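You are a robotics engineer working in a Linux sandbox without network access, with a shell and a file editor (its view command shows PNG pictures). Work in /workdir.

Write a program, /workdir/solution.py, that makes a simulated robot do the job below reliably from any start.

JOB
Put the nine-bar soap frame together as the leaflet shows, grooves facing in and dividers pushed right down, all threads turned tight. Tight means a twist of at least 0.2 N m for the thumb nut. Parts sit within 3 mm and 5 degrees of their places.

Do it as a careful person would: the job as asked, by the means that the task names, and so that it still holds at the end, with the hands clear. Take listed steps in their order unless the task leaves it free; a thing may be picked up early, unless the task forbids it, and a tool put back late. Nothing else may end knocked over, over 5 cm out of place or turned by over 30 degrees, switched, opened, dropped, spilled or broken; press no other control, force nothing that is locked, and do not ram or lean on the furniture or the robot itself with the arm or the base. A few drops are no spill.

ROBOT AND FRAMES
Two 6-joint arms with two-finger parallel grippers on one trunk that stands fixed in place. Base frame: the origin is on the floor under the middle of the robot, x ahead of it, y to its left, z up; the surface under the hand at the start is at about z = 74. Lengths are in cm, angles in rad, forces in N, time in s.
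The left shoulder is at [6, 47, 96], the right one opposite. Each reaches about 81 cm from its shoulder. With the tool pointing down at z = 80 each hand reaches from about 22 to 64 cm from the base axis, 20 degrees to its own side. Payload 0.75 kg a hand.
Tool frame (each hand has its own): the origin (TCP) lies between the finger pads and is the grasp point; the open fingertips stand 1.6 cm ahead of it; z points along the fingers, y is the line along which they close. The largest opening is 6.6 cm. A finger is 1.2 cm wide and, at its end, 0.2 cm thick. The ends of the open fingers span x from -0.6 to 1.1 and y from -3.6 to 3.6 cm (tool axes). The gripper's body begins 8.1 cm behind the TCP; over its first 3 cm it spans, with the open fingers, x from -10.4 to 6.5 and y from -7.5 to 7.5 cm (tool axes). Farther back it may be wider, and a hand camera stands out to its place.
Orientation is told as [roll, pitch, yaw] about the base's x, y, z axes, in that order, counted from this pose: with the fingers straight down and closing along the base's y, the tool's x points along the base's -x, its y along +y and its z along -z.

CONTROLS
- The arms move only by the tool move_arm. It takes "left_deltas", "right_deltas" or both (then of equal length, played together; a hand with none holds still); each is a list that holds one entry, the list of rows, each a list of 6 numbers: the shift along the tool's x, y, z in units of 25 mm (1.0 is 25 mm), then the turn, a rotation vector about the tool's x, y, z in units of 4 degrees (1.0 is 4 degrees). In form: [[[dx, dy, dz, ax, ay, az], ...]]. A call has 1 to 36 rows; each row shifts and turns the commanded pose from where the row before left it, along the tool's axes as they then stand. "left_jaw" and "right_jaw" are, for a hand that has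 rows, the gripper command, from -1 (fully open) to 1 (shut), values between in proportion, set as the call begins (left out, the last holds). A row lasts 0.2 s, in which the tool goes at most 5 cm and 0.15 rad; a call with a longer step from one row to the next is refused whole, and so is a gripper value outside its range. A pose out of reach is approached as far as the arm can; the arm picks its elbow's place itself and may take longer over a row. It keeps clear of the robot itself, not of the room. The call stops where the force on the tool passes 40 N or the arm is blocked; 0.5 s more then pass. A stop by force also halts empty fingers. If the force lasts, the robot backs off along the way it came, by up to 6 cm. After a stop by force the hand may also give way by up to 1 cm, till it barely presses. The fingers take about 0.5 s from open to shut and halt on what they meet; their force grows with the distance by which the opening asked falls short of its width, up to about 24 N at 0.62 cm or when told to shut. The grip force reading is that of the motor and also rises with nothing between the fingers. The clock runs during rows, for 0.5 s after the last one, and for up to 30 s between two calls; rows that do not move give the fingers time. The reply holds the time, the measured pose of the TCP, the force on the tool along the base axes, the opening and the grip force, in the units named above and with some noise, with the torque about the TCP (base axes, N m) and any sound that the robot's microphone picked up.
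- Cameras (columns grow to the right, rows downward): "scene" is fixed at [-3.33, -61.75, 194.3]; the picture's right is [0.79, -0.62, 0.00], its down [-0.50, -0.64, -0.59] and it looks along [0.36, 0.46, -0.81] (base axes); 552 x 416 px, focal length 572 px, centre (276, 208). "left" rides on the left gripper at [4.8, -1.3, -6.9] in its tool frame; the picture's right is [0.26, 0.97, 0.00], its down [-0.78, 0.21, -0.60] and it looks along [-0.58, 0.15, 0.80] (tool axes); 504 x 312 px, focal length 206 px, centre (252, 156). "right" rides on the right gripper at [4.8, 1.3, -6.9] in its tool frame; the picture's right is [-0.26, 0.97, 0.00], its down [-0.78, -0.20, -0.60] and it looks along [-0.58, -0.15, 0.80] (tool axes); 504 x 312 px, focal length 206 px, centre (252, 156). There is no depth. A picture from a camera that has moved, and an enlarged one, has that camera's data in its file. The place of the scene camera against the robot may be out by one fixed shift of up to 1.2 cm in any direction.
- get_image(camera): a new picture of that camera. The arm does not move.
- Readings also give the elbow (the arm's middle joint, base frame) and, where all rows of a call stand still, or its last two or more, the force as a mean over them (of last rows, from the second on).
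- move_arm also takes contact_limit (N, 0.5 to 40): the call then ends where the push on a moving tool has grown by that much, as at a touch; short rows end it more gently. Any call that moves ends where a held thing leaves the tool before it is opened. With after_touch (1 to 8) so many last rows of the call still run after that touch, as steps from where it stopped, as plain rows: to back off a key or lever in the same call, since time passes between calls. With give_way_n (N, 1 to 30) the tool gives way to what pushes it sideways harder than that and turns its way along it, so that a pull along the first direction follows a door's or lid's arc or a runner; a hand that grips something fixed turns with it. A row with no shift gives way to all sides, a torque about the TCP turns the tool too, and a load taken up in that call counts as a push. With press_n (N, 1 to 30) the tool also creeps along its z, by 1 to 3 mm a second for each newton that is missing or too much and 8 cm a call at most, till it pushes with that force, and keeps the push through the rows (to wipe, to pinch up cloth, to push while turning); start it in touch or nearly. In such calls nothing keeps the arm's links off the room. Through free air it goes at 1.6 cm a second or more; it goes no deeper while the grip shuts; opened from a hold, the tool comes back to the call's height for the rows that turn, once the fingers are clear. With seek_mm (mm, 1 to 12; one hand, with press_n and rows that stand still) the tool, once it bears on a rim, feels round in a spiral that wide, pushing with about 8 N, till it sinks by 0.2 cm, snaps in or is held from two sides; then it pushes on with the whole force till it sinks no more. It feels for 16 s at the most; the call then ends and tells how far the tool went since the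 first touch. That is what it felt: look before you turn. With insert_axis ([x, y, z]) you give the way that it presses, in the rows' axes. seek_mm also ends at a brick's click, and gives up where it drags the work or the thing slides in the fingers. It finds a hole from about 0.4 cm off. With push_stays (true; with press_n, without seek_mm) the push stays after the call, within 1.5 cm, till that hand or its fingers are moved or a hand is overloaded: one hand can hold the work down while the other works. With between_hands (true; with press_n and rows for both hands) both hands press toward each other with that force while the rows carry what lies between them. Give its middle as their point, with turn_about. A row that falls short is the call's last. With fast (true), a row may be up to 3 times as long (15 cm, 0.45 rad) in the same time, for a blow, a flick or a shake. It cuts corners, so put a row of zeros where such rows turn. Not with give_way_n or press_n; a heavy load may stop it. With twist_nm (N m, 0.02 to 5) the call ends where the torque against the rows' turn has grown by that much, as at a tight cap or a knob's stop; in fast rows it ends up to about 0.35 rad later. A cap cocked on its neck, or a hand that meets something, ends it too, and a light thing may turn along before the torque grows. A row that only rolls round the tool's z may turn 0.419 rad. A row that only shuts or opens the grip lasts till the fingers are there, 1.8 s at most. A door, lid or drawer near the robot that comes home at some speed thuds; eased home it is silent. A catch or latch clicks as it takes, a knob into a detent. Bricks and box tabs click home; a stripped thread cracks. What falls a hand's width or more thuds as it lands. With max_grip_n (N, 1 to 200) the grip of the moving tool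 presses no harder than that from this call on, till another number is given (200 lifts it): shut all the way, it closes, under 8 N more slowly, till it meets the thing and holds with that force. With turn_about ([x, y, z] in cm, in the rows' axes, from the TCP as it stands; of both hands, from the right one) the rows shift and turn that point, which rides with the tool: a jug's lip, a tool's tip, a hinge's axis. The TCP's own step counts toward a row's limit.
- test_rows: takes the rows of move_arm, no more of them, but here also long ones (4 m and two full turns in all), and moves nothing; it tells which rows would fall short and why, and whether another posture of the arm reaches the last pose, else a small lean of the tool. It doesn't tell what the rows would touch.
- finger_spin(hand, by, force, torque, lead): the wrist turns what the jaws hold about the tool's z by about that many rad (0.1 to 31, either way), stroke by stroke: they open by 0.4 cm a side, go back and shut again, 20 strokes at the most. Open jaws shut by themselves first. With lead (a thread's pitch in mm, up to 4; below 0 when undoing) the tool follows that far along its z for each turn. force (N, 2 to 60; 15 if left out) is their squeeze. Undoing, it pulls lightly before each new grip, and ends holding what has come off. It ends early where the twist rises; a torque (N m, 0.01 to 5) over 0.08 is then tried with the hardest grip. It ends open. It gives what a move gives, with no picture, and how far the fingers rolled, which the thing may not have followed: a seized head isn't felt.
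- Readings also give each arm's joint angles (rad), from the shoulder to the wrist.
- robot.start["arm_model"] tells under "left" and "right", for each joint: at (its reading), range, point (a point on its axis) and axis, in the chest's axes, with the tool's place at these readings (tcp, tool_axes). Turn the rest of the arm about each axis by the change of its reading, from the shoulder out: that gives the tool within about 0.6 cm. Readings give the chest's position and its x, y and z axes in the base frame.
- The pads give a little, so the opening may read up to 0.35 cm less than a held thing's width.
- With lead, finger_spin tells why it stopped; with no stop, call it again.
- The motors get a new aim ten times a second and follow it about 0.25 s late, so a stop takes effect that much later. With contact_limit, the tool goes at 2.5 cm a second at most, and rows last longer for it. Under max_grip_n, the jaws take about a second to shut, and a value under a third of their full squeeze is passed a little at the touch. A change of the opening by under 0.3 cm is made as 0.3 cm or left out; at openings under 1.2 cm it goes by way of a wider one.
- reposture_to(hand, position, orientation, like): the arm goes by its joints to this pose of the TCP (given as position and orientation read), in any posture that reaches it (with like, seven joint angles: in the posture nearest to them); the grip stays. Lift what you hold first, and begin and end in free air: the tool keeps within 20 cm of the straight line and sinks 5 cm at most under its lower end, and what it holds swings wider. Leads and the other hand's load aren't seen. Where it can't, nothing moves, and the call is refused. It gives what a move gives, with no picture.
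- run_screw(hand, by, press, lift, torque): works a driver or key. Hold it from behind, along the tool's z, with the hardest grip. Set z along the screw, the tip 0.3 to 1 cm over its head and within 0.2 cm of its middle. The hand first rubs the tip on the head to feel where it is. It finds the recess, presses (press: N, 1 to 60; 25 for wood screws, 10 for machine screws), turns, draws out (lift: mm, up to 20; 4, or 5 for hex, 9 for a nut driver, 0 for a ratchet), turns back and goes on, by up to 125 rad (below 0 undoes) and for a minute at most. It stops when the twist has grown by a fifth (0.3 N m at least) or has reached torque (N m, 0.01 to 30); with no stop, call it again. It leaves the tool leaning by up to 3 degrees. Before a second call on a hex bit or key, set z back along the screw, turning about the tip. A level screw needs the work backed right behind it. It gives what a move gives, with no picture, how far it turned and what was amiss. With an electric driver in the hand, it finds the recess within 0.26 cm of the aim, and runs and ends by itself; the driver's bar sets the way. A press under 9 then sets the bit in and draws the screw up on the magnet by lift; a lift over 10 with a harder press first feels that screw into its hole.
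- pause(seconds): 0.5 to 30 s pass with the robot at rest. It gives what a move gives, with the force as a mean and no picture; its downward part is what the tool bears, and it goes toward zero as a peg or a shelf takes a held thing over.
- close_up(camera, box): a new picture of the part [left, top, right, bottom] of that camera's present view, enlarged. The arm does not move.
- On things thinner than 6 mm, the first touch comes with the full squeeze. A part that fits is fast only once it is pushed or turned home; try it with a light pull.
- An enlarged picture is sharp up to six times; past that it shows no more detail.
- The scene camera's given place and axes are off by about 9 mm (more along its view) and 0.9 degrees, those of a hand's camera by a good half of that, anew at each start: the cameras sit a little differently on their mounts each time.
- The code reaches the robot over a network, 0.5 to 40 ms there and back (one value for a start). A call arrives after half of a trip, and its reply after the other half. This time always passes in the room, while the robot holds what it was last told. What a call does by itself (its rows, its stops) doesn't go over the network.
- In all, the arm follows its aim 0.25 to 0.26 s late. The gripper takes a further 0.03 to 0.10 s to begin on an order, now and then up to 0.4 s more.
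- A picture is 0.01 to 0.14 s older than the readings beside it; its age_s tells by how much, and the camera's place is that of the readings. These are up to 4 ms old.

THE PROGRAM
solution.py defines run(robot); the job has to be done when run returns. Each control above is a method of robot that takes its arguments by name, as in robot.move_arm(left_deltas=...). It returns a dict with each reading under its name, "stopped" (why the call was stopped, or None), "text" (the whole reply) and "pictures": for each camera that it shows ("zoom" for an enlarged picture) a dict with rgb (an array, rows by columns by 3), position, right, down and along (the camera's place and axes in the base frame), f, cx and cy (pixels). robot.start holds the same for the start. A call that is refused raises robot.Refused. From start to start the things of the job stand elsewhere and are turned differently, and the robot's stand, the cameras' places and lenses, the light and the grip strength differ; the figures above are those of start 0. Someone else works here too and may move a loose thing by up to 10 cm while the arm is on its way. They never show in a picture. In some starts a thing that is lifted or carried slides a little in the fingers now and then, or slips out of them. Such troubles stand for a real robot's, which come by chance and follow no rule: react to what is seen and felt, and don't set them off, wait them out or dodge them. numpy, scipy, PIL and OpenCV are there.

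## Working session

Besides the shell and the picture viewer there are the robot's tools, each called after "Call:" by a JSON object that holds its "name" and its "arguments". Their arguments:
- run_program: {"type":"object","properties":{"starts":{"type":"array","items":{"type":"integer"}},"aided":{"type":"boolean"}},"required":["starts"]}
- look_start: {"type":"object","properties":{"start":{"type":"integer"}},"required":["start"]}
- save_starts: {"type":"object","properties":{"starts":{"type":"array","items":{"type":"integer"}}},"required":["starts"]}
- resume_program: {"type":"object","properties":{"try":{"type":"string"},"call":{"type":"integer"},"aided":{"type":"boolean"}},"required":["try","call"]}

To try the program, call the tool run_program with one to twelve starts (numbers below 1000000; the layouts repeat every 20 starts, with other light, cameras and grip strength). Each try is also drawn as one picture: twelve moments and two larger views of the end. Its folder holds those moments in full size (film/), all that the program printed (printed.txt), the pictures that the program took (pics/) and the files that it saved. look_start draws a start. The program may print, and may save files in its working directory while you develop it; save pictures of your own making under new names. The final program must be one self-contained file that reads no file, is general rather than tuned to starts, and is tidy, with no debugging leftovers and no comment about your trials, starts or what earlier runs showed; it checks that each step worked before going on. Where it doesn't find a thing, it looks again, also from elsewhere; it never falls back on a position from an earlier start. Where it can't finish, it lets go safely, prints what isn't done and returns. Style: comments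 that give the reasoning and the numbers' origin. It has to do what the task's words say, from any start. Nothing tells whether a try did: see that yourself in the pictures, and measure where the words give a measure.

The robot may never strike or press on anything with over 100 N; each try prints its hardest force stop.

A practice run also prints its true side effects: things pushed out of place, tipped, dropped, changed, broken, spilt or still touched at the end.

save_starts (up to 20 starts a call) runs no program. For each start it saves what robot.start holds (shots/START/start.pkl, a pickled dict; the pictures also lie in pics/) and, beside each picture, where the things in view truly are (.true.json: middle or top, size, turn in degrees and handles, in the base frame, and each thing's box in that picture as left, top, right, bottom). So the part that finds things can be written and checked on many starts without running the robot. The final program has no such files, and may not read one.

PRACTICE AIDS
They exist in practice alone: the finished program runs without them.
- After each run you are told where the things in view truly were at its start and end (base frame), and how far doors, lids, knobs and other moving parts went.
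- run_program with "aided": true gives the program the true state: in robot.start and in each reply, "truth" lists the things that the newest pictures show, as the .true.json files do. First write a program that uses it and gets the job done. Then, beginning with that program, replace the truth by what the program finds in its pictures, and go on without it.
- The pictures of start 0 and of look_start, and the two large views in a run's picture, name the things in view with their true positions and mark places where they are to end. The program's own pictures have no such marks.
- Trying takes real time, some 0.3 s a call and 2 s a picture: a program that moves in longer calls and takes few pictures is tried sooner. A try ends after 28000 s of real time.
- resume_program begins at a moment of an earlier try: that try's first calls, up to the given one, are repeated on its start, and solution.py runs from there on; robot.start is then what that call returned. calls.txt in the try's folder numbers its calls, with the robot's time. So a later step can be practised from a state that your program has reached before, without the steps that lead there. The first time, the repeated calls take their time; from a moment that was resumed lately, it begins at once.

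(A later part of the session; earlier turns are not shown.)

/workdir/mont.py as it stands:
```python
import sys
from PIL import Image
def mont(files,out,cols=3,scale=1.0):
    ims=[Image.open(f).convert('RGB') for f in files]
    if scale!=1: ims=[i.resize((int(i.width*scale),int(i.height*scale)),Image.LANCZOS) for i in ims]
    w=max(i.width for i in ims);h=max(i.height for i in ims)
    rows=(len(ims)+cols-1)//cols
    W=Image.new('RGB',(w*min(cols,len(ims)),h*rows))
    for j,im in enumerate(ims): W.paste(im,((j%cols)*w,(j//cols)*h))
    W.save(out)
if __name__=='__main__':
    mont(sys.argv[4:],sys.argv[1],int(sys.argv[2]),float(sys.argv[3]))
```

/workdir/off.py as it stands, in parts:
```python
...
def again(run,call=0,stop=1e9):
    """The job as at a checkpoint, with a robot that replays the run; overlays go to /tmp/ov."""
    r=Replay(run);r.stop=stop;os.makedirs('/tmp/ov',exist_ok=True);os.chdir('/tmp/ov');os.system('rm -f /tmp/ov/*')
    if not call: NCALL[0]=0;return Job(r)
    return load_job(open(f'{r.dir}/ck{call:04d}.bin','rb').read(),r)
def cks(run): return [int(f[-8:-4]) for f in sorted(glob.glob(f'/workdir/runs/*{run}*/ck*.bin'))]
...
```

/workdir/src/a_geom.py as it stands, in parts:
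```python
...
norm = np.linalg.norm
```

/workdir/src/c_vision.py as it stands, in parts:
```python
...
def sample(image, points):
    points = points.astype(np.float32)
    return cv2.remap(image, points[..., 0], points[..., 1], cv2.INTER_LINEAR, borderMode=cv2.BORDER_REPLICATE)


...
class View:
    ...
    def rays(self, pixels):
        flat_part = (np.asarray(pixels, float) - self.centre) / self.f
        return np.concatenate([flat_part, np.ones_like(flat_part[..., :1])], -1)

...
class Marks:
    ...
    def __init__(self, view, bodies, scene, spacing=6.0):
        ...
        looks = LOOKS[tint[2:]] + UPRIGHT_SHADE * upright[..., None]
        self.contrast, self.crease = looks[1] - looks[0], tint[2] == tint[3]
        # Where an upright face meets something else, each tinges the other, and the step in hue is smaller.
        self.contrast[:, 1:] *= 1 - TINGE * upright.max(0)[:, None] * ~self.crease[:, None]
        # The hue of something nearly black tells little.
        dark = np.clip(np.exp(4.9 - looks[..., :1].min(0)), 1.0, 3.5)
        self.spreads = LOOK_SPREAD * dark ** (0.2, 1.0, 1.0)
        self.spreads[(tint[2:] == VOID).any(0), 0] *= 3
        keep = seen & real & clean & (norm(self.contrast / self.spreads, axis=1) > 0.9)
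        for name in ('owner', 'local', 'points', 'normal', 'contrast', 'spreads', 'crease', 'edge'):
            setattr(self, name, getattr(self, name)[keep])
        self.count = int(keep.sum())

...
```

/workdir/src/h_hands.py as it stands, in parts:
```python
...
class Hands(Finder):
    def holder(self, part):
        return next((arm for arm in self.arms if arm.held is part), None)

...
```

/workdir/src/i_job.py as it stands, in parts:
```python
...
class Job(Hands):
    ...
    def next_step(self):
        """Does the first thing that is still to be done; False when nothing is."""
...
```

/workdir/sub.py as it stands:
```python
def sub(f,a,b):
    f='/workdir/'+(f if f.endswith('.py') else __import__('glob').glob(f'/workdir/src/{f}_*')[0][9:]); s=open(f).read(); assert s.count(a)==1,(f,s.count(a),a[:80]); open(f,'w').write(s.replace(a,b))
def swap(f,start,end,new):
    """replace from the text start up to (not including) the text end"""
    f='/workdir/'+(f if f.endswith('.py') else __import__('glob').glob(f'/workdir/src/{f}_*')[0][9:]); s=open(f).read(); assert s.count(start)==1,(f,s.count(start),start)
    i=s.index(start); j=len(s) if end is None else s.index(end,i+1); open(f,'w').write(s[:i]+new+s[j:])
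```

```bash
cd /workdir && cat src/f_find.py src/g_grasp.py src/a_geom.py
```

```text
# ---------------------------------------------------------------------------------------------
# Finding things: their colour tells where to try, their edges decide
# ---------------------------------------------------------------------------------------------

STOCK = {'base': 1, 'long rack': 1, 'short rack': 1, 'side': 2, 'end': 2, 'long divider': 2, 'cross divider': 2,
         'bar': 2, 'nut': 4}
FIXTURES = ('base', 'short rack', 'long rack')
PLATES = ('side', 'end', 'long divider', 'cross divider')
# The racks' slots, across the rack, with what they are made for.
SLOTS = {'long rack': (('long divider', -2.0), ('long divider', 1.6), ('side', 5.6), ('side', 10.0)),
         'short rack': (('cross divider', -2.0), ('cross divider', 1.6), ('end', 5.6), ('end', 10.0))}
RACK_BOARD = 0.8
HALF_TURN = flat(0, 0, 0, np.pi)
ARMS_REACH = np.array([(15.0, -75.0), (80.0, 75.0)])    # the part of the table worth searching
SURE = 0.7      # a rack that is fitted rightly has about 0.8 of its marks on an edge; one slot off, up to 0.55
KIT_RADIUS = 35.0       # parts lie within 25 cm of the middle of a rack or the base, and may be shifted by 10


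def rolled(kind, roll):
    """The pose of a thing that is rolled about its length and has its middle at the origin."""
    return pose(rotation=turn(X * roll)) @ pose(-SHAPES[kind].middle)


def middle_height(kind, roll):
    return -apply(rolled(kind, roll), SHAPES[kind].points)[:, 2].min()


class Finder(Cell):
    def __init__(self, robot):
        super().__init__(robot)
        self.front = None

    def all_of(self, *kinds):
        return [body for body in self.things if body.kind in kinds]

    @property
    def base(self):
        return self.all_of('base')[0]

    def add(self, body, doubts, frame=None):
        self.things.append(body)
        self.belief.reset(body, doubts, frame)

    def drop(self, body):
        for thing in self.things:
            if thing.parent is body:
                thing.hand_to(body.parent)
        self.things.remove(body)
        self.belief.forget(body)

    def chart(self, view):
        """For every second pixel: where it meets the known scene, what that is, and its look against the table's."""
        pixels = np.stack(np.meshgrid(*(np.arange(4.0, n - 4, 2) for n in view.size)), -1)
        depth, tint, _ = view.cast(pixels.reshape(-1, 2), self.scene)
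        points = apply(view.camera.T, view.rays(pixels) * depth.reshape(*pixels.shape[:2], 1))
        tint = tint.reshape(pixels.shape[:2])
        looks = sample(view.looks(1.5), pixels)
        searched = np.all((points[..., :2] > ARMS_REACH[0]) & (points[..., :2] < ARMS_REACH[1]), axis=-1) & (tint < FINGER)
        woody = searched & (norm((looks - LOOKS[TABLE]) / LOOK_SPREAD, axis=-1) < 2.2)
        if woody.sum() > 200:
            looks += LOOKS[TABLE] - np.median(looks[woody], axis=0)
        return points, np.where(searched, tint, HIDDEN), looks

    def spots(self, view, kind, height, level=None):
        """Where the middle of a thing could be, going by pixels of its colour that nothing known explains."""
        points, tint, looks = self.chart(view)
        own = SHAPES[kind].solids[0].tint
        misfit = [np.min([norm((looks - LOOKS[t] - shade * UPRIGHT_SHADE) / LOOK_SPREAD, axis=-1)
                          for shade in (0, 0.5, 1)], axis=0) for t in range(BLACK + 1)]
        mask = (misfit[own] < 3.0) & (misfit[own] < np.minimum(misfit[TABLE], misfit[RACK]))
        if own == BLACK:
            mask = looks[..., 0] < LOOKS[BLACK, 0] + 0.25
        # A patch much broader than the thing is something else, such as the floor.
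        eye = view.camera.at
        broad = 0.5 * view.f * norm(SHAPES[kind].size[1:]) / norm(points - eye, axis=-1)
        inward = cv2.distanceTransform(mask.astype(np.uint8), cv2.DIST_L2, 3)
        apart = cv2.distanceTransform((inward < broad).astype(np.uint8), cv2.DIST_L2, 3)
        mask &= (apart > 1.5 * broad) & (tint != HIDDEN) & (misfit[own] < np.choose(np.minimum(tint, BLACK), misfit))
        if kind == 'base':
            mask &= inward > 0.05 * broad
        if not self.missing(*FIXTURES):
            mask &= np.min([norm(points - body.at, axis=-1) for body in self.all_of(*FIXTURES)], axis=0) < KIT_RADIUS
        points = points[mask]
        rise = height + (0 if level is None else level - points[:, 2:])
        return points + (eye - points) * rise / (eye[2] - points[:, 2:])

    def guesses(self, view, spots, members, period):
        """The best few (score, pose) of a group of things, tried at each spot in every direction."""
        carrier = Body('carrier')
        bodies = [Body(kind, T, carrier) for kind, T in members]
        length = max(body.shape.size[0] for body in bodies)
        found = []
        cells = np.floor(spots / (*[min(2 * length, 12.0)] * 2, 1.5))
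        for cell in np.unique(cells, axis=0):
            near = spots[(cells == cell).all(1)]
            if len(near) < 4:
                continue
            middle = np.median(near, axis=0)
            pixel = norm(middle - view.camera.at) / view.f
            pitch = max(1.5 * pixel, length / 40)
            near = near[np.unique(np.round(near[:, :2] / pitch), axis=0, return_index=True)[1]]
            turns = np.arange(-15 * DEG, 15 * DEG, 2 * pitch / length)
            for yaw in np.arange(0, period - 0.01, 30 * DEG):
                carrier.local = flat(*middle, yaw)
                steps = np.zeros((len(near), len(turns), 6))
                steps[..., :3], steps[..., 5] = apply(inverse(carrier.T), near)[:, None], turns
                steps = steps.reshape(-1, 6)
                merits, count = step_merits(view, bodies, self.scene + bodies, carrier, steps, pitch / pixel)
                # Few marks fit anywhere by chance, so each score is thinned by some that count as misses.
                found += distinct([(merits[k] / (count + 8), carrier.local @ step_pose(steps[k]))
                                   for k in np.argsort(-merits)[:40]], 0.3, length)[:2]
        return found

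    def tally(self, views, bodies):
        """For each picture, how many marks of the bodies fit and how many there are."""
        rows = np.zeros((len(views), 2))
        for row, view in zip(rows, views):
            with posed(view.stance):
                marks = Marks(view, bodies, self.scene)
                if marks.count:
                    marks.search(3 * marks.errors() + 2)
                    row[:] = marks.hits().sum(), marks.count
        return rows.T

    def merits(self, views, bodies, mover, steps, blur):
        """For each step of a mover that carries the bodies, how well they fit the pictures, blurred by so many cm."""
        merits, count = np.zeros(len(steps)), 15
        for view in views:
            with posed(view.stance):
                pixels = np.clip(blur * view.f / norm(mover.at - view.camera.at), 1.5, 8.0)
                own, n = step_merits(view, bodies, self.scene + [b for b in bodies if b not in self.things], mover, steps, pixels)
            merits, count = merits + own, count + n
        return merits / count

    def fit_all(self, views, subjects=()):
        for view in views:
            self.fit([view], subjects)

    def take_in(self, views, bodies, least=0.6, fewest=50):
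        """Fits bodies to pictures one by one, and keeps only what fits well: the cameras may still be degrees off.

        A picture that doesn't fit is tried again when others have narrowed things down. Gives how many did fit.
        """
        waiting = list(views)
        for _ in range(2):
            count = len(waiting)
            for view in list(waiting):
                before = self.belief.saved()
                own = support(self.belief.update([view], bodies, self.scene), bodies)
                if self.verbose and fewest: print('      ', self.cameras[view.camera], np.array(own))
                if own.count >= fewest and own.share > least and own.weakest > least - 0.2:
                    waiting.remove(view)
                else:
                    self.belief.restore(before)
            if len(waiting) == count:
                break
        return len(views) - len(waiting)

    def try_out(self, views, group, doubts, frame=None):
        """Fits new bodies to the pictures and takes them out again. Gives their share of fitting marks, and the state."""
        before = self.belief.saved()
        for body, own in zip(group, doubts):
            self.add(body, own, frame)
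        taken = self.take_in(views, group) if group[0].kind in FIXTURES else self.take_in(views, group, 0.4, 0)
        hits, count = self.tally(views, group)
        share = hits.sum() / (count.sum() + 10)
        others = [body for body in self.things if body not in group]
        # A real thing shows in two pictures, and rests on something without sinking into it.
        if min(taken, np.sum((hits > 0.5 * count) & (hits >= 6))) < min(len(views), 2) or abs(gap(group, others, True, 1.0)) > 0.5:
            share = 0.0
        if self.verbose: print('   ', group[0].kind, hits, count, round(share, 2), group[0].middle, group[0].T[:3, 2], yaw_of(group[0].T) / DEG)
        state = self.belief.saved()
        for body in group[::-1]:
            self.things.remove(body)
            self.belief.forget(body)
        self.belief.restore(before)
        return share, group, state

    def adopt(self, group, state):
        for body in group:
            self.add(body, doubt(1, 1))
        self.belief.restore(state)

    def find_fixture(self, views, kind):
        """Looks for the base, or for a rack with the plates in it; the cameras may still be degrees off."""
        plates = [(plate, flat(0, y, RACK_BOARD) @ HALF_TURN) for plate, y in SLOTS.get(kind, ())]
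        key, centre = (plates[0][0], apply(plates[0][1], SHAPES[plates[0][0]].middle)) if plates else (kind, 1.9 * Z)
        members = [(name, pose(-centre) @ T) for name, T in [(kind, np.eye(4))] + plates]
        doubts = [doubt((2.5, 2.5, 0.01), (0.02, 0.02, 5.0))] + [doubt((0.15, 0.05, 0.02), (1.0, 0.05, 0.3))] * len(plates)
        best = (FITTING, [], None)
        for view in views:
            with posed(view.stance):
                spots = self.spots(view, key, centre[2], TABLE_Z)
                guesses = self.guesses(view, spots, members, 2 * np.pi if plates else np.pi)
            for _, T in distinct(guesses, 0.3, 0)[:2]:
                fixture = Body(kind, T @ members[0][1])
                group = [fixture] + [Body(name, U, fixture) for name, U in plates]
                if best[0] < SURE:
                    best = max(best, self.try_out(self.best_views(views, fixture, view), group, doubts), key=cost_of)
            if best[0] > SURE:
                break
        if best[1]:
            self.adopt(*best[1:])

    def refind(self, views, fixture):
        """Looks for the base or a rack, with all that sits in it, as far round its last place as it may have been pushed."""
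        group, start, before = self.with_load(fixture), fixture.T, self.belief.saved()
        steps = grid((11.0, 0.6), (11.0, 0.6), 0, 0, 0, (36 * DEG, 3 * DEG))
        merits = self.merits(views, group, fixture, steps, 0.35)
        trials = [(FITTING, before)]
        for _, T in distinct([(merits[k], start @ step_pose(steps[k])) for k in np.argsort(-merits)[:300]], 0, 0)[:4]:
            self.belief.restore(before)
            fixture.put(T)
            self.belief.reset(fixture, doubt((0.7, 0.7, 0.01), (0.02, 0.02, 3.0)))
            self.fit_all(views, [fixture])
            hits, count = self.tally(views, group)
            trials.append((hits.sum() / (count.sum() + 10), self.belief.saved()))
        self.note('refind', fixture.kind, [round(trial[0], 2) for trial in trials])
        self.belief.restore(max(trials, key=lambda trial: trial[0])[1])

    def best_views(self, views, body, first=None):
        """The few pictures that show most of a body."""
        self.things.append(body)
        count = self.tally(views, [body])[1] + [1000 * (view is first) for view in views]
        self.things.remove(body)
        return [views[k] for k in np.argsort(-count)[:4] if count[k] >= 6]

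    def how_it_lies(self, views, kind, middle):
        """Tries the ways that a part can lie about a level frame at its middle; the plainest that fits well is taken."""
        if kind == 'nut':
            ways = [(yaw, roll) for roll, count in ((180, 1), (40, 4), (90, 4)) for yaw in np.arange(count) * 90]
        else:
            ways = [(0, roll) for roll in ((30, -30, 90, 60, -60) if kind == 'bar' else (90, -90, 45, -45, 180))]
        trials = []
        for yaw, roll in [(0, 0), (0, 0)] + ways:
            tilts = (12 if kind == 'bar' else 20, 20 if kind == 'nut' else 4) if trials else (1.0, 0.3)
            body = Body(kind, middle @ flat(0, 0, 0, yaw * DEG) @ rolled(kind, roll * DEG))
            share, *found = self.try_out(views, [body], [doubt(0.7, (*tilts, 3))], body.T @ pose(body.shape.middle, turn(-X * roll * DEG)))
            trials.append((share - 0.07 * bool(trials), *found))
            if share > 0.78:
                break
        return max(trials, key=lambda trial: trial[0])

    def polish(self, views, body, carrier):
        """Slides a guess along its length and along the first picture's line of sight, to where all pictures agree."""
        length = body.shape.size[0]
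        with posed(views[0].stance):
            ray = unit(apply(inverse(carrier.T), views[0].camera.at))
        for slide in (0.45 * length, 0.08 * length):
            steps = grid((slide, 0.5), (0.3, 0.3), (1.2, 0.4), 0, 0, (0.5 / length, 0.5 / length))
            steps[:, :3] = steps[:, :3] * (1, 1, 0) + steps[:, 2:3] * ray
            merits = self.merits(views, [body], carrier, steps, 0.25)
            carrier.local = carrier.local @ step_pose(steps[merits.argmax()])
        return merits.max()

    def find_parts(self, views, kind):
        """Looks for the missing parts of one kind, however they lie. Each has to fit in two pictures or more."""
        guesses, polished = [], []
        length = SHAPES[kind].size[0]
        for view, roll in itertools.product(views, (0, 90 * DEG) if kind in PLATES else (0,)):
            with posed(view.stance):
                spots = self.spots(view, kind, middle_height(kind, roll))
                found = self.guesses(view, spots, [(kind, rolled(kind, roll))], 0.1 if kind == 'nut' else np.pi)
            guesses += [(score, T, view, roll) for score, T in found]
        for _, T, view, roll in distinct(guesses, 0.3, length)[:12]:
            carrier = Body('carrier', T)
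            body = Body(kind, rolled(kind, roll), carrier)
            showing = self.best_views(views, body, view)
            if len(showing) > 1:
                polished.append((self.polish(showing, body, carrier), carrier.T, showing))
        doubtful = []
        for score, T, showing in distinct(polished, 0.33, length)[:STOCK[kind] + 3]:
            if self.verbose: print('  guess', kind, round(score, 2), T[:3, 3])
            if self.missing(kind) and gap([Body(kind, T @ rolled(kind, 0))], self.all_of(kind), enough=0.0) > -0.3:
                share, group, state = self.how_it_lies(showing, kind, T)
                if share > 0.78:
                    self.adopt(group, state)
                elif share > 0.5:
                    doubtful.append((share, group[0], showing))
        # Those that fit less well count only when nothing better turns up.
        for _, body, showing in sorted(doubtful, key=lambda entry: -entry[0]):
            if self.missing(kind) and gap([body], self.all_of(kind), enough=0.0) > -0.3:
                self.add(body, doubt(0.2, (4.0, 2.0, 1.0)))
                self.fit_all(showing)

    def find_front(self, views):
        """The x of the table's front edge before the base: the line with wood behind it and dark before it."""
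        base, = self.all_of('base')
        xs, slants, ys = np.arange(12.0, base.at[0] - 8, 0.25), np.arange(-8, 9) * DEG, np.arange(-30.0, 31)
        x, slant, y = np.meshgrid(xs, slants, ys, indexing='ij')
        line = np.stack([x + slant * y, y + base.at[1], TABLE_Z + 0 * x], -1).reshape(-1, len(ys), 3)
        votes = np.zeros(len(line))
        for view in views:
            with posed(view.stance):
                pixels = [view.project(line + X * side) for side in (0.6, -0.6)]
            behind, before = (look_of(sample(view.rgb, own)) for own in pixels)
            woody = norm(((behind - LOOKS[TABLE]) / LOOK_SPREAD), axis=-1) < 3
            votes += np.sum(np.clip(behind[..., 0] - before[..., 0], 0, 0.5) * woody * view.inside(pixels[0]) * view.inside(pixels[1]), axis=1)
        self.front = x.reshape(len(line), -1)[votes.argmax(), 0]
        if self.verbose: print('front', self.front, votes.max(), slant.reshape(len(line), -1)[votes.argmax(), 0] / DEG)

    def missing(self, *kinds):
        return [kind for kind in kinds or STOCK if len(self.all_of(kind)) < STOCK[kind]]

    def take_stock(self, views):
        """Finds what is missing in these pictures."""
        for kind in self.missing(*FIXTURES):
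            self.find_fixture(views, kind)
            if self.things:
                # These pictures have partly been used already, and must not count twice.
                self.distrust(0.2)
                self.take_in(views, self.things)
        for kind in self.missing(*PLATES, 'bar', 'nut'):
            self.find_parts(views, kind)


def distinct(guesses, least, length):
    """The (score, pose, ...) entries over a score, best first, without those that lie on a better one."""
    kept, extent = [], np.array([max(length / 3, 1.5), 1.5, 3.0])
    for guess in sorted(guesses, key=lambda guess: -guess[0]):
        if guess[0] > least and all(norm((guess[1][:3, 3] - other[1][:3, 3]) @ other[1][:3, :3] / extent) > 1 for other in kept):
            kept.append(guess)
    return kept


# ---------------------------------------------------------------------------------------------
# Grips, and the places where the parts belong
# ---------------------------------------------------------------------------------------------

TIP = 1.55          # the fingertips, where the V-shaped fingers bear, lie this far ahead of the TCP
TIP_X = 0.35        # and the middle of their edge this far toward the camera

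# Seats in the base's frame. Each wall's grooves (its +y) face the middle.
SEATS = {
    'side': [flat(0, -8.05, 1.6), flat(0, 8.05, 1.6, np.pi)],
    'end': [flat(10.45, 0, 1.6, np.pi / 2), flat(-10.45, 0, 1.6, -np.pi / 2)],
    'long divider': [flat(0, y, 2.0) for y in span(2.55)],
    'cross divider': [flat(x, 0, 2.0, np.pi / 2) for x in span(3.35)],
    'bar': [flat(0, y, 6.2) for y in span(8.05)],
    'nut': [flat(x, y, 7.4) for x in span(11.8) for y in span(8.05)]}


# How far over its seat a part's foot meets the posts, grooves or studs that guide it.
ENTRY = {'side': 4.6, 'end': 4.6, 'long divider': 4.2, 'cross divider': 4.2, 'bar': 2.6, 'nut': 1.4}
# Where a part can stand on the frame, as it is by then, to be passed from one arm to the other.
RELAYS = {'side': [flat(0, y, 2.0, yaw) for y in (0, 3, -3) for yaw in (0, np.pi)],
          'end': [flat(0, y, 2.0, yaw * DEG) for yaw in (0, 40, 140, 180, 220, 320) for y in ((0,) if yaw % 180 else (0, 3, -3))],
          'bar': [flat(0, y, 6.2) for y in (0, 3, -3)],
          'nut': [flat(x, y, 7.4) for x in (0, 4, -4, 7, -7) for y in span(8.05)]}


def alike(kind, T):
    """The poses in which a part looks and works the same as in this one, without turning it over."""
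    count = {'side': 1, 'end': 1, 'nut': 12}.get(kind, 2)
    return [T @ flat(0, 0, 0, 2 * np.pi * k / count) for k in range(count)]


class Grip:
    """A way to hold a part: the hand's pose in the part's frame, the width held, and how awkward it is."""

    def __init__(self, tip, toward, closing, lean, width, cost):
        axes = np.array([np.cross(closing, toward), closing, toward]).T @ turn(Y * lean)
        # Leaning lowers one corner of the fingertips' edge, which is 1.2 cm wide.
        self.T = pose(tip - 0.6 * abs(np.sin(lean)) * toward - axes @ (TIP_X, 0, TIP), axes)
        self.toward, self.width, self.cost = toward, width, cost + (lean / (15 * DEG)) ** 2
        self.opening = min(width + 1.4, WIDEST)

    def as_measured(self, T):
        grip = copy.copy(self)
        grip.T = T
        return grip

    def bodies(self, by, width):
        """Hand and fingers in the part's frame, so many cm short of the grip and open to a width."""
        T = self.backed(by)
        return [Body('hand', T), Body('finger+', T @ pose(width / 2 * Y)), Body('finger-', T @ pose(-width / 2 * Y))]

    def backed(self, by):
        """The hand's pose so many cm short of the grip."""
        return shifted(self.T, -by * self.toward)


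def make_grips(kind):
    length, thick, tall = SHAPES[kind].size
    leans = np.array([0, 8, -8, 16, -16, 23, -23, 30, -30]) * DEG
    grips = []
    if kind == 'nut':
        for angle, lean in itertools.product(np.arange(15, 360, 30) * DEG, np.r_[leans, np.array([40, -40, 50, -50]) * DEG]):
            grips.append(Grip(0.55 * Z, -Z, turn(Z * angle) @ Y, lean, 2.6, 0))
    elif kind == 'base':
        for sx, sy, flip, lean in itertools.product((1, -1), (1, -1), (1, -1), leans):
            grips += [Grip(np.array([11.8 * sx, 7.83 * sy, 4.5]), -Z, flip * Y, lean, 3.04, 0),
                      Grip(np.array([11.8 * sx, 7.1 * sy, 4.5]), -Z, flip * X, lean, 1.41, 0)]
        grips = [grip for grip in grips if gap(grip.bodies(0.0, grip.width + 0.8), [Body('base')]) > 0.25]
    else:
        offsets = [s for s in np.arange(-9, 10) if abs(s) < length / 2 - 1.8]
        for s, lean, flip in itertools.product(offsets, leans, (1, -1)):
            # Far from the middle, the part's weight turns it between the fingertips.
            cost = (s / 3.0) ** 2
            grips.append(Grip(np.array([s, 0, 0.25 if kind == 'bar' else tall - 1.9]), -Z, flip * Y, lean, thick, cost))
            if kind == 'bar':
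                # Where a bar leans on something, the lower finger has less room over the table.
                grips.append(Grip(np.array([s, 0, 0.68]), -Z, flip * Y, lean, thick, cost + 2.0))
                # And the hand may have no room to lean all the way with it.
                for R in [turn(X * roll * DEG) for roll in (13, -13) if abs(s) <= 5 and abs(lean) < 0.3]:
                    grips.append(Grip(np.array([s, 0, 0.5]), R @ -Z, R @ Y * flip, lean, thick + 0.1, cost + 3.0))
            # A part that lies on its side is taken edge to edge. It turns more easily there, being thin.
            for side in (1, -1) if abs(s) <= 4 else ():
                depth = thick / 2 - min(0.2 + 0.1 * thick, 0.6 * thick)
                grips.append(Grip(np.array([s, side * depth, tall / 2]), side * Y, flip * Z, lean, tall, 3 * cost))
    return sorted(grips, key=lambda grip: grip.cost)


GRIPS = {kind: make_grips(kind) for kind in (*SEATS, 'base')}
# Poses in the air, between the arms, at which a part that lay on its side can change hands.
MEETINGS = {kind: [flat(x, y, TABLE_Z + 22, yaw) @ rolled(kind, roll) for x, y, yaw, roll in itertools.product(
    (30, 36), (0, 8, -8), np.arange(0, 360, 30) * DEG, (45 * DEG, -45 * DEG))] for kind in SEATS}
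import collections
import contextlib
import copy
import itertools

import cv2
import numpy as np
from scipy.spatial.transform import Rotation

# ---------------------------------------------------------------------------------------------
# Poses: 4 x 4 matrices, lengths in cm, angles in rad
# ---------------------------------------------------------------------------------------------

DEG = np.pi / 180
X, Y, Z = np.eye(3)


def turn(vector):
    return cv2.Rodrigues(np.array(vector, float))[0]


def turn_of(matrix):
    return Rotation.from_matrix(matrix).as_rotvec()


def pose(position=(0, 0, 0), rotation=np.eye(3)):
    T = np.eye(4)
    T[:3, :3], T[:3, 3] = rotation, position
    return T


def flat(x, y, z, yaw=0.0):
    return pose((x, y, z), turn(Z * yaw))


def inverse(T):
    return pose(-T[:3, :3].T @ T[:3, 3], T[:3, :3].T)


def apply(T, points):
    return np.asarray(points, float) @ T[:3, :3].T + T[:3, 3]


def step_pose(step):
    return pose(step[:3], turn(step[3:]))


def step_between(A, B):
    """Shift and turn that lead from pose A to pose B, in A's axes."""
    T = inverse(A) @ B
    return np.r_[T[:3, 3], turn_of(T[:3, :3])]


def shifted(T, shift):
    return pose(T[:3, 3] + shift, T[:3, :3])


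def yaw_of(T):
    return np.arctan2(T[1, 0], T[0, 0])


def wrap(angle, period=2 * np.pi):
    return (angle + period / 2) % period - period / 2


def unit(vector):
    return vector / np.linalg.norm(vector)


def cost_of(option):
    """Options are tuples that begin with their cost or their merit."""
    return option[0]


norm = np.linalg.norm
```

```bash
cd /workdir && python3 - <<'E'
from sub import *
sub('c',"""        keep = seen & real & clean & (norm(self.contrast / self.spreads, axis=1) > 0.9)
        for name in ('owner', 'local', 'points', 'normal', 'contrast', 'spreads', 'crease', 'edge'):""",
"""        # Where two faces meet in an inner corner, the shade that gathers there often drowns the edge.
        across = np.diff(view.rays(beside[2:]) * depth[2:, :, None], axis=0)[0]
        self.inner = (np.abs(gap).max(0) < 0.25) & (np.sum(across * (face[2] - face[3]), axis=1) > 0)
        keep = seen & real & clean & (norm(self.contrast / self.spreads, axis=1) > 0.9)
        for name in ('owner', 'local', 'points', 'normal', 'contrast', 'spreads', 'crease', 'inner', 'edge'):""")
E
cat > t11.py <<'E'
# per-mark statistics of judged parts: t11.py run:call ...
from off import *
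import off,io
off.LOGF=io.StringIO()
_support=off.support;LAST={}
def sup(marked,group):
    rows=[np.zeros((0,3))]
    for m in marked:
        own=np.isin(m.owner,[k for k,b in enumerate(m.bodies) if b in group])
        lum=sample(m.view.rgb,np.stack([m.origin-2.5*m.normal,m.origin+2.5*m.normal],1)).mean(-1).max(1)
        rows.append(np.c_[m.hit,m.inner,lum][own])
    LAST[group[0]]=np.vstack(rows)
    return _support(marked,group)
off.support=sup
_judge=Hands.judge
def judge(s,views,body,first=1.0):
    r=_judge(s,views,body,first)
    if body in LAST and len(views)>1:
        a=LAST[body];i=a[:,1]>0;d=a[:,2]<55
        f=lambda m:f'{a[m,0].mean() if m.any() else 0:.2f}/{m.sum():3d}'
        print(NCALL[0],body.kind,'held' if s.holder(body) else 'free','all',f(i|~i),'outer',f(~i),'inner',f(i),'bright',f(~d),'dark',f(d),'outer bright',f(~i&~d),flush=True)
    return r
Hands.judge=judge
for a in sys.argv[1:]:
    run,call=a.split(':');c=max(c for c in cks(run) if c<int(call));print(run,c)
    j=again(run,c,int(call))
    try: j.next_step()
    except (Done,Trouble) as e: print('  ',e)
E
export OPENBLAS_NUM_THREADS=1; (timeout 550 python3 t11.py 030_start104:348 030_start110:502 030_start102:144 030_start109:316 > o1.txt 2>&1 &) ; timeout 550 python3 t11.py 030_start117:99 030_start111:128 030_start100:353 030_start100:288 030_start106:330 > o2.txt 2>&1; sleep 20; cat o1.txt o2.txt
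```

```text
030_start104 317
330 cross divider held all 0.71/347 outer 0.71/347 inner 0.00/  0 bright 0.73/289 dark 0.60/ 58 outer bright 0.73/289
334 cross divider held all 0.67/350 outer 0.67/350 inner 0.00/  0 bright 0.66/280 dark 0.70/ 70 outer bright 0.66/280
340 cross divider held all 0.63/314 outer 0.64/313 inner 0.00/  1 bright 0.64/268 dark 0.59/ 46 outer bright 0.64/268
348 cross divider free all 0.50/273 outer 0.50/255 inner 0.50/ 18 bright 0.49/252 dark 0.62/ 21 outer bright 0.49/241
   a cross divider is not where it was
030_start110 474
487 nut held all 0.70/165 outer 0.74/157 inner 0.00/  8 bright 0.97/ 40 dark 0.62/125 outer bright 0.97/ 40
490 nut held all 0.62/178 outer 0.67/164 inner 0.07/ 14 bright 0.95/ 40 dark 0.53/138 outer bright 0.95/ 40
497 nut held all 0.47/166 outer 0.51/154 inner 0.00/ 12 bright 0.96/ 24 dark 0.39/142 outer bright 0.96/ 24
502 nut held all 0.52/162 outer 0.56/150 inner 0.00/ 12 bright 0.81/ 26 dark 0.46/136 outer bright 0.81/ 26
   a nut is not where it was
030_start102 109
126 side held all 0.83/287 outer 0.84/277 inner 0.50/ 10 bright 0.83/280 dark 0.71/  7 outer bright 0.84/274
130 side held all 0.89/291 outer 0.90/282 inner 0.56/  9 bright 0.90/286 dark 0.40/  5 outer bright 0.91/281
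136 side held all 0.91/299 outer 0.93/288 inner 0.36/ 11 bright 0.93/294 dark 0.00/  5 outer bright 0.93/287
144 side free all 0.32/300 outer 0.32/279 inner 0.24/ 21 bright 0.32/299 dark 0.00/  1 outer bright 0.32/278
   a side is not where it was
030_start109 311
316 cross divider free all 0.54/272 outer 0.66/220 inner 0.06/ 52 bright 0.66/221 dark 0.04/ 51 outer bright 0.68/213
   a cross divider is not where it was
030_start117 60
78 side held all 0.87/459 outer 0.89/441 inner 0.56/ 18 bright 0.87/448 dark 1.00/ 11 outer bright 0.89/438
82 side held all 0.91/466 outer 0.93/447 inner 0.58/ 19 bright 0.91/450 dark 0.94/ 16 outer bright 0.93/440
91 side held all 0.87/434 outer 0.88/416 inner 0.56/ 18 bright 0.87/408 dark 0.81/ 26 outer bright 0.89/399
99 side free all 0.23/483 outer 0.23/441 inner 0.21/ 42 bright 0.29/341 dark 0.09/142 outer bright 0.31/310
   a side is not where it was
030_start111 93
110 side held all 0.75/315 outer 0.76/304 inner 0.36/ 11 bright 0.75/311 dark 0.50/  4 outer bright 0.77/300
114 side held all 0.84/323 outer 0.84/311 inner 0.67/ 12 bright 0.85/316 dark 0.14/  7 outer bright 0.86/304
120 side held all 0.89/320 outer 0.90/302 inner 0.67/ 18 bright 0.89/318 dark 1.00/  2 outer bright 0.90/302
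128 side free all 0.32/411 outer 0.32/393 inner 0.28/ 18 bright 0.34/393 dark 0.00/ 18 outer bright 0.34/375
   a side is not where it was
030_start100 320
334 cross divider held all 0.68/410 outer 0.68/410 inner 0.00/  0 bright 0.68/317 dark 0.66/ 93 outer bright 0.68/317
338 cross divider held all 0.66/388 outer 0.66/388 inner 0.00/  0 bright 0.64/294 dark 0.70/ 94 outer bright 0.64/294
345 cross divider held all 0.68/373 outer 0.68/373 inner 0.00/  0 bright 0.69/268 dark 0.64/105 outer bright 0.69/268
353 cross divider free all 0.70/372 outer 0.69/296 inner 0.71/ 76 bright 0.70/329 dark 0.67/ 43 outer bright 0.70/293
030_start100 254
271 long divider held all 0.82/509 outer 0.82/505 inner 0.75/  4 bright 0.83/473 dark 0.69/ 36 outer bright 0.83/471
275 long divider held all 0.80/534 outer 0.80/530 inner 1.00/  4 bright 0.82/476 dark 0.62/ 58 outer bright 0.82/473
280 long divider held all 0.77/524 outer 0.77/515 inner 0.78/  9 bright 0.78/471 dark 0.72/ 53 outer bright 0.78/464
288 long divider free all 0.80/547 outer 0.86/396 inner 0.66/151 bright 0.83/470 dark 0.65/ 77 outer bright 0.87/388
030_start106 305
310 long divider free all 0.81/287 outer 0.80/221 inner 0.85/ 66 bright 0.81/285 dark 1.00/  2 outer bright 0.80/221
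322 long divider held all 0.90/353 outer 0.90/349 inner 0.75/  4 bright 0.90/333 dark 0.90/ 20 outer bright 0.90/330
326 long divider held all 0.88/350 outer 0.89/346 inner 0.50/  4 bright 0.89/337 dark 0.69/ 13 outer bright 0.89/335
   331: asked close_up, recorded close_up
```

```bash
cd /workdir && python3 - <<'E'
from mont import mont
fs=[f'runs/030_start104/o{n:04d}.jpg' for n in (332,333,346,347)]
mont(fs,'view/a.png',2,1.0)
E
```

```text
(no output)
```

View /workdir/view/a.png

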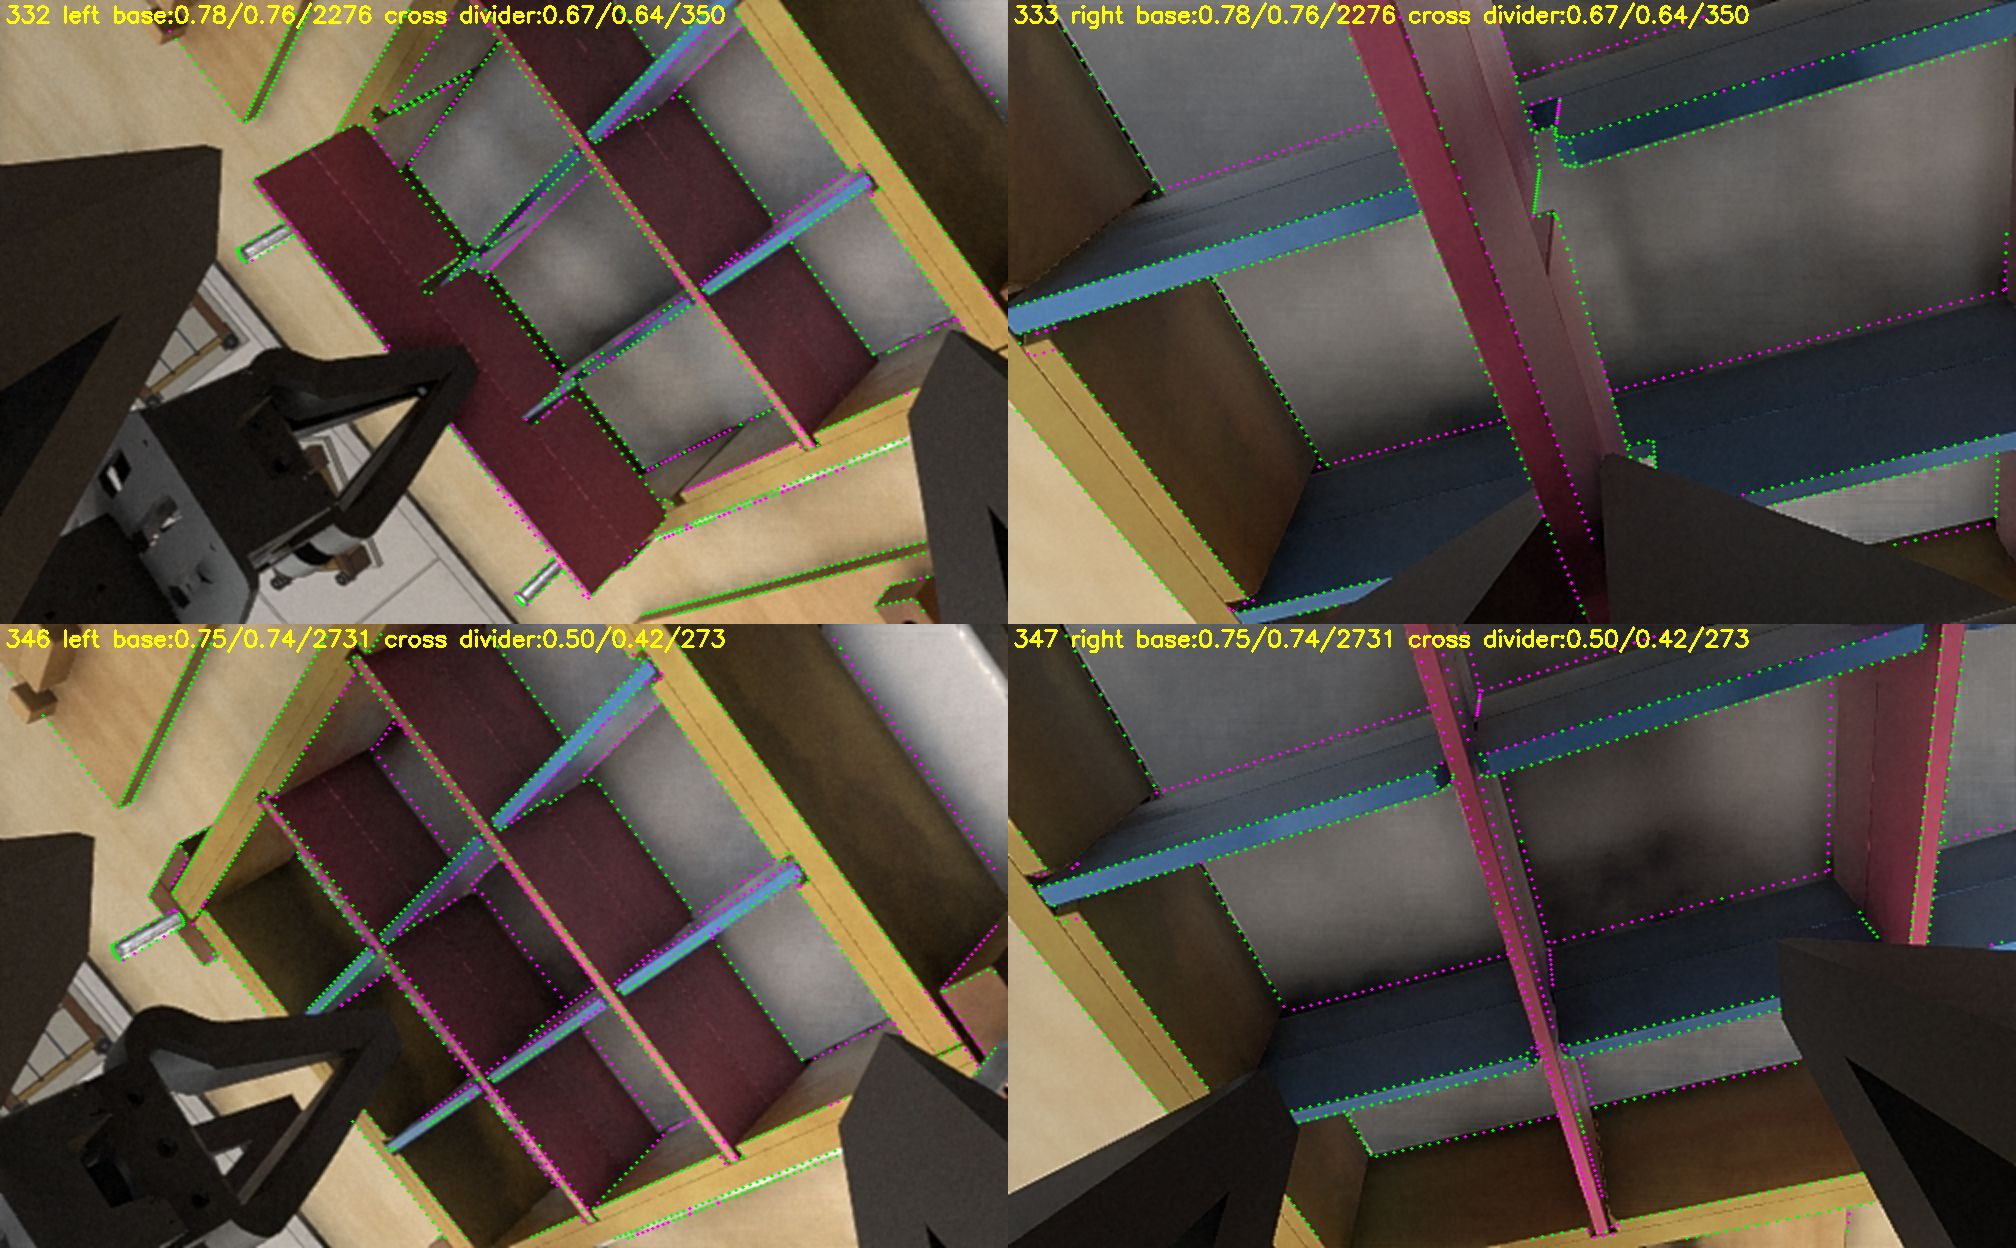

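```bash
cd /workdir && python3 - <<'E'
from sub import *
sub('c',"""        # Where two faces meet in an inner corner, the shade that gathers there often drowns the edge.
        across = np.diff(view.rays(beside[2:]) * depth[2:, :, None], axis=0)[0]
        self.inner = (np.abs(gap).max(0) < 0.25) & (np.sum(across * (face[2] - face[3]), axis=1) > 0)
""","""        self.inner = np.abs(np.sum(face[2:] * self.points, axis=2)).min(0) / norm(self.points, axis=1)
""")
sub('t11.py',"""        a=LAST[body];i=a[:,1]>0;d=a[:,2]<55""","""        a=LAST[body];g=a[:,1];d=a[:,2]<55""")
sub('t11.py',"""'all',f(i|~i),'outer',f(~i),'inner',f(i),'bright',f(~d),'dark',f(d),'outer bright',f(~i&~d),flush=True)""","""'all',f(d|~d),'|',*[f((g>=lo)&(g<hi)) for lo,hi in zip((0,.05,.1,.15,.2,.3),(.05,.1,.15,.2,.3,2))],flush=True)""")
E
export OPENBLAS_NUM_THREADS=1; (timeout 550 python3 t11.py 030_start104:348 030_start102:144 030_start109:316 030_start101:370 > o1.txt 2>&1 &) ; timeout 550 python3 t11.py 030_start117:99  030_start100:353 030_start100:288 030_start106:370 > o2.txt 2>&1; sleep 20; cat o1.txt o2.txt
```

```text
030_start104 317
330 cross divider held all 0.71/347 | 0.00/  0 0.00/  0 0.86/ 51 0.33/ 30 0.53/ 60 0.78/206
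334 cross divider held all 0.67/350 | 0.00/  0 1.00/  1 0.81/ 48 0.21/ 33 0.60/ 63 0.73/205
340 cross divider held all 0.63/314 | 0.00/  1 0.25/  4 0.51/ 45 0.06/ 32 0.64/ 53 0.78/179
348 cross divider free all 0.50/273 | 0.00/  0 0.52/ 21 0.00/ 39 0.40/  5 0.38/ 42 0.65/166
   a cross divider is not where it was
030_start102 109
126 side held all 0.83/287 | 0.98/ 45 0.00/  0 0.28/ 18 0.76/ 29 0.81/ 48 0.86/147
130 side held all 0.89/291 | 0.98/ 56 0.00/  0 0.33/ 15 0.94/ 32 0.87/ 52 0.92/136
136 side held all 0.91/299 | 1.00/ 45 1.00/ 20 0.56/ 16 0.94/ 32 0.85/ 33 0.92/153
144 side free all 0.32/300 | 0.44/ 43 0.00/ 24 0.00/  1 0.10/ 49 0.27/ 45 0.43/138
   a side is not where it was
030_start109 311
316 cross divider free all 0.54/272 | 0.12/ 24 0.00/ 69 0.00/  0 0.00/  0 0.71/ 21 0.82/158
   a cross divider is not where it was
030_start101 344
359 cross divider held all 0.74/288 | 0.00/  0 0.93/ 42 0.29/ 38 0.55/ 22 0.88/ 16 0.81/170
363 cross divider held all 0.78/264 | 0.00/  0 0.93/ 45 0.15/ 41 0.76/ 17 0.76/ 21 0.91/140
370 cross divider held all 0.75/275 | 0.00/  0 0.92/ 38 0.23/ 47 0.75/  4 0.83/ 23 0.85/163
   371: asked move_arm, recorded move_arm
030_start117 60
78 side held all 0.87/459 | 0.00/  0 0.50/  2 0.39/ 28 0.48/ 31 0.87/ 79 0.96/319
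82 side held all 0.91/466 | 0.00/  0 0.00/  0 0.97/ 30 0.47/ 32 0.87/ 54 0.96/350
91 side held all 0.87/434 | 0.00/  0 1.00/  1 0.93/ 29 0.47/ 30 0.53/ 43 0.94/331
99 side free all 0.23/483 | 0.00/  0 0.06/ 64 0.00/ 42 0.00/  0 0.40/ 63 0.26/314
   a side is not where it was
030_start100 320
334 cross divider held all 0.68/410 | 0.00/  0 0.31/ 48 0.00/ 15 1.00/  6 0.75/116 0.75/225
338 cross divider held all 0.66/388 | 1.00/  1 0.26/ 47 0.00/ 12 0.44/  9 0.66/116 0.79/203
345 cross divider held all 0.68/373 | 0.00/  0 0.37/ 46 0.10/ 10 0.33/  6 0.67/108 0.79/203
353 cross divider free all 0.70/372 | 0.07/ 54 0.33/  9 0.00/  0 1.00/  6 0.46/ 82 0.94/221
030_start100 254
271 long divider held all 0.82/509 | 0.00/  0 0.76/ 29 0.14/ 28 0.88/ 43 0.81/ 21 0.87/388
275 long divider held all 0.80/534 | 0.00/  0 0.62/ 29 0.15/ 27 0.93/ 43 0.68/ 25 0.85/410
280 long divider held all 0.77/524 | 0.00/  0 0.66/ 29 0.14/ 28 0.88/ 43 0.50/ 26 0.83/398
288 long divider free all 0.80/547 | 0.15/ 61 0.83/ 12 0.00/  0 1.00/  7 0.74/ 23 0.89/444
030_start106 340
356 cross divider held all 0.81/368 | 0.00/  0 0.92/ 13 0.84/ 38 0.43/ 28 0.65/ 20 0.85/269
360 cross divider held all 0.79/365 | 0.00/  0 0.73/ 15 0.80/ 35 0.24/ 29 0.65/ 17 0.86/269
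366 cross divider held all 0.82/350 | 0.00/  0 0.46/ 13 0.84/ 38 0.23/ 30 0.74/ 19 0.91/250
   371: asked move_arm, recorded move_arm
```

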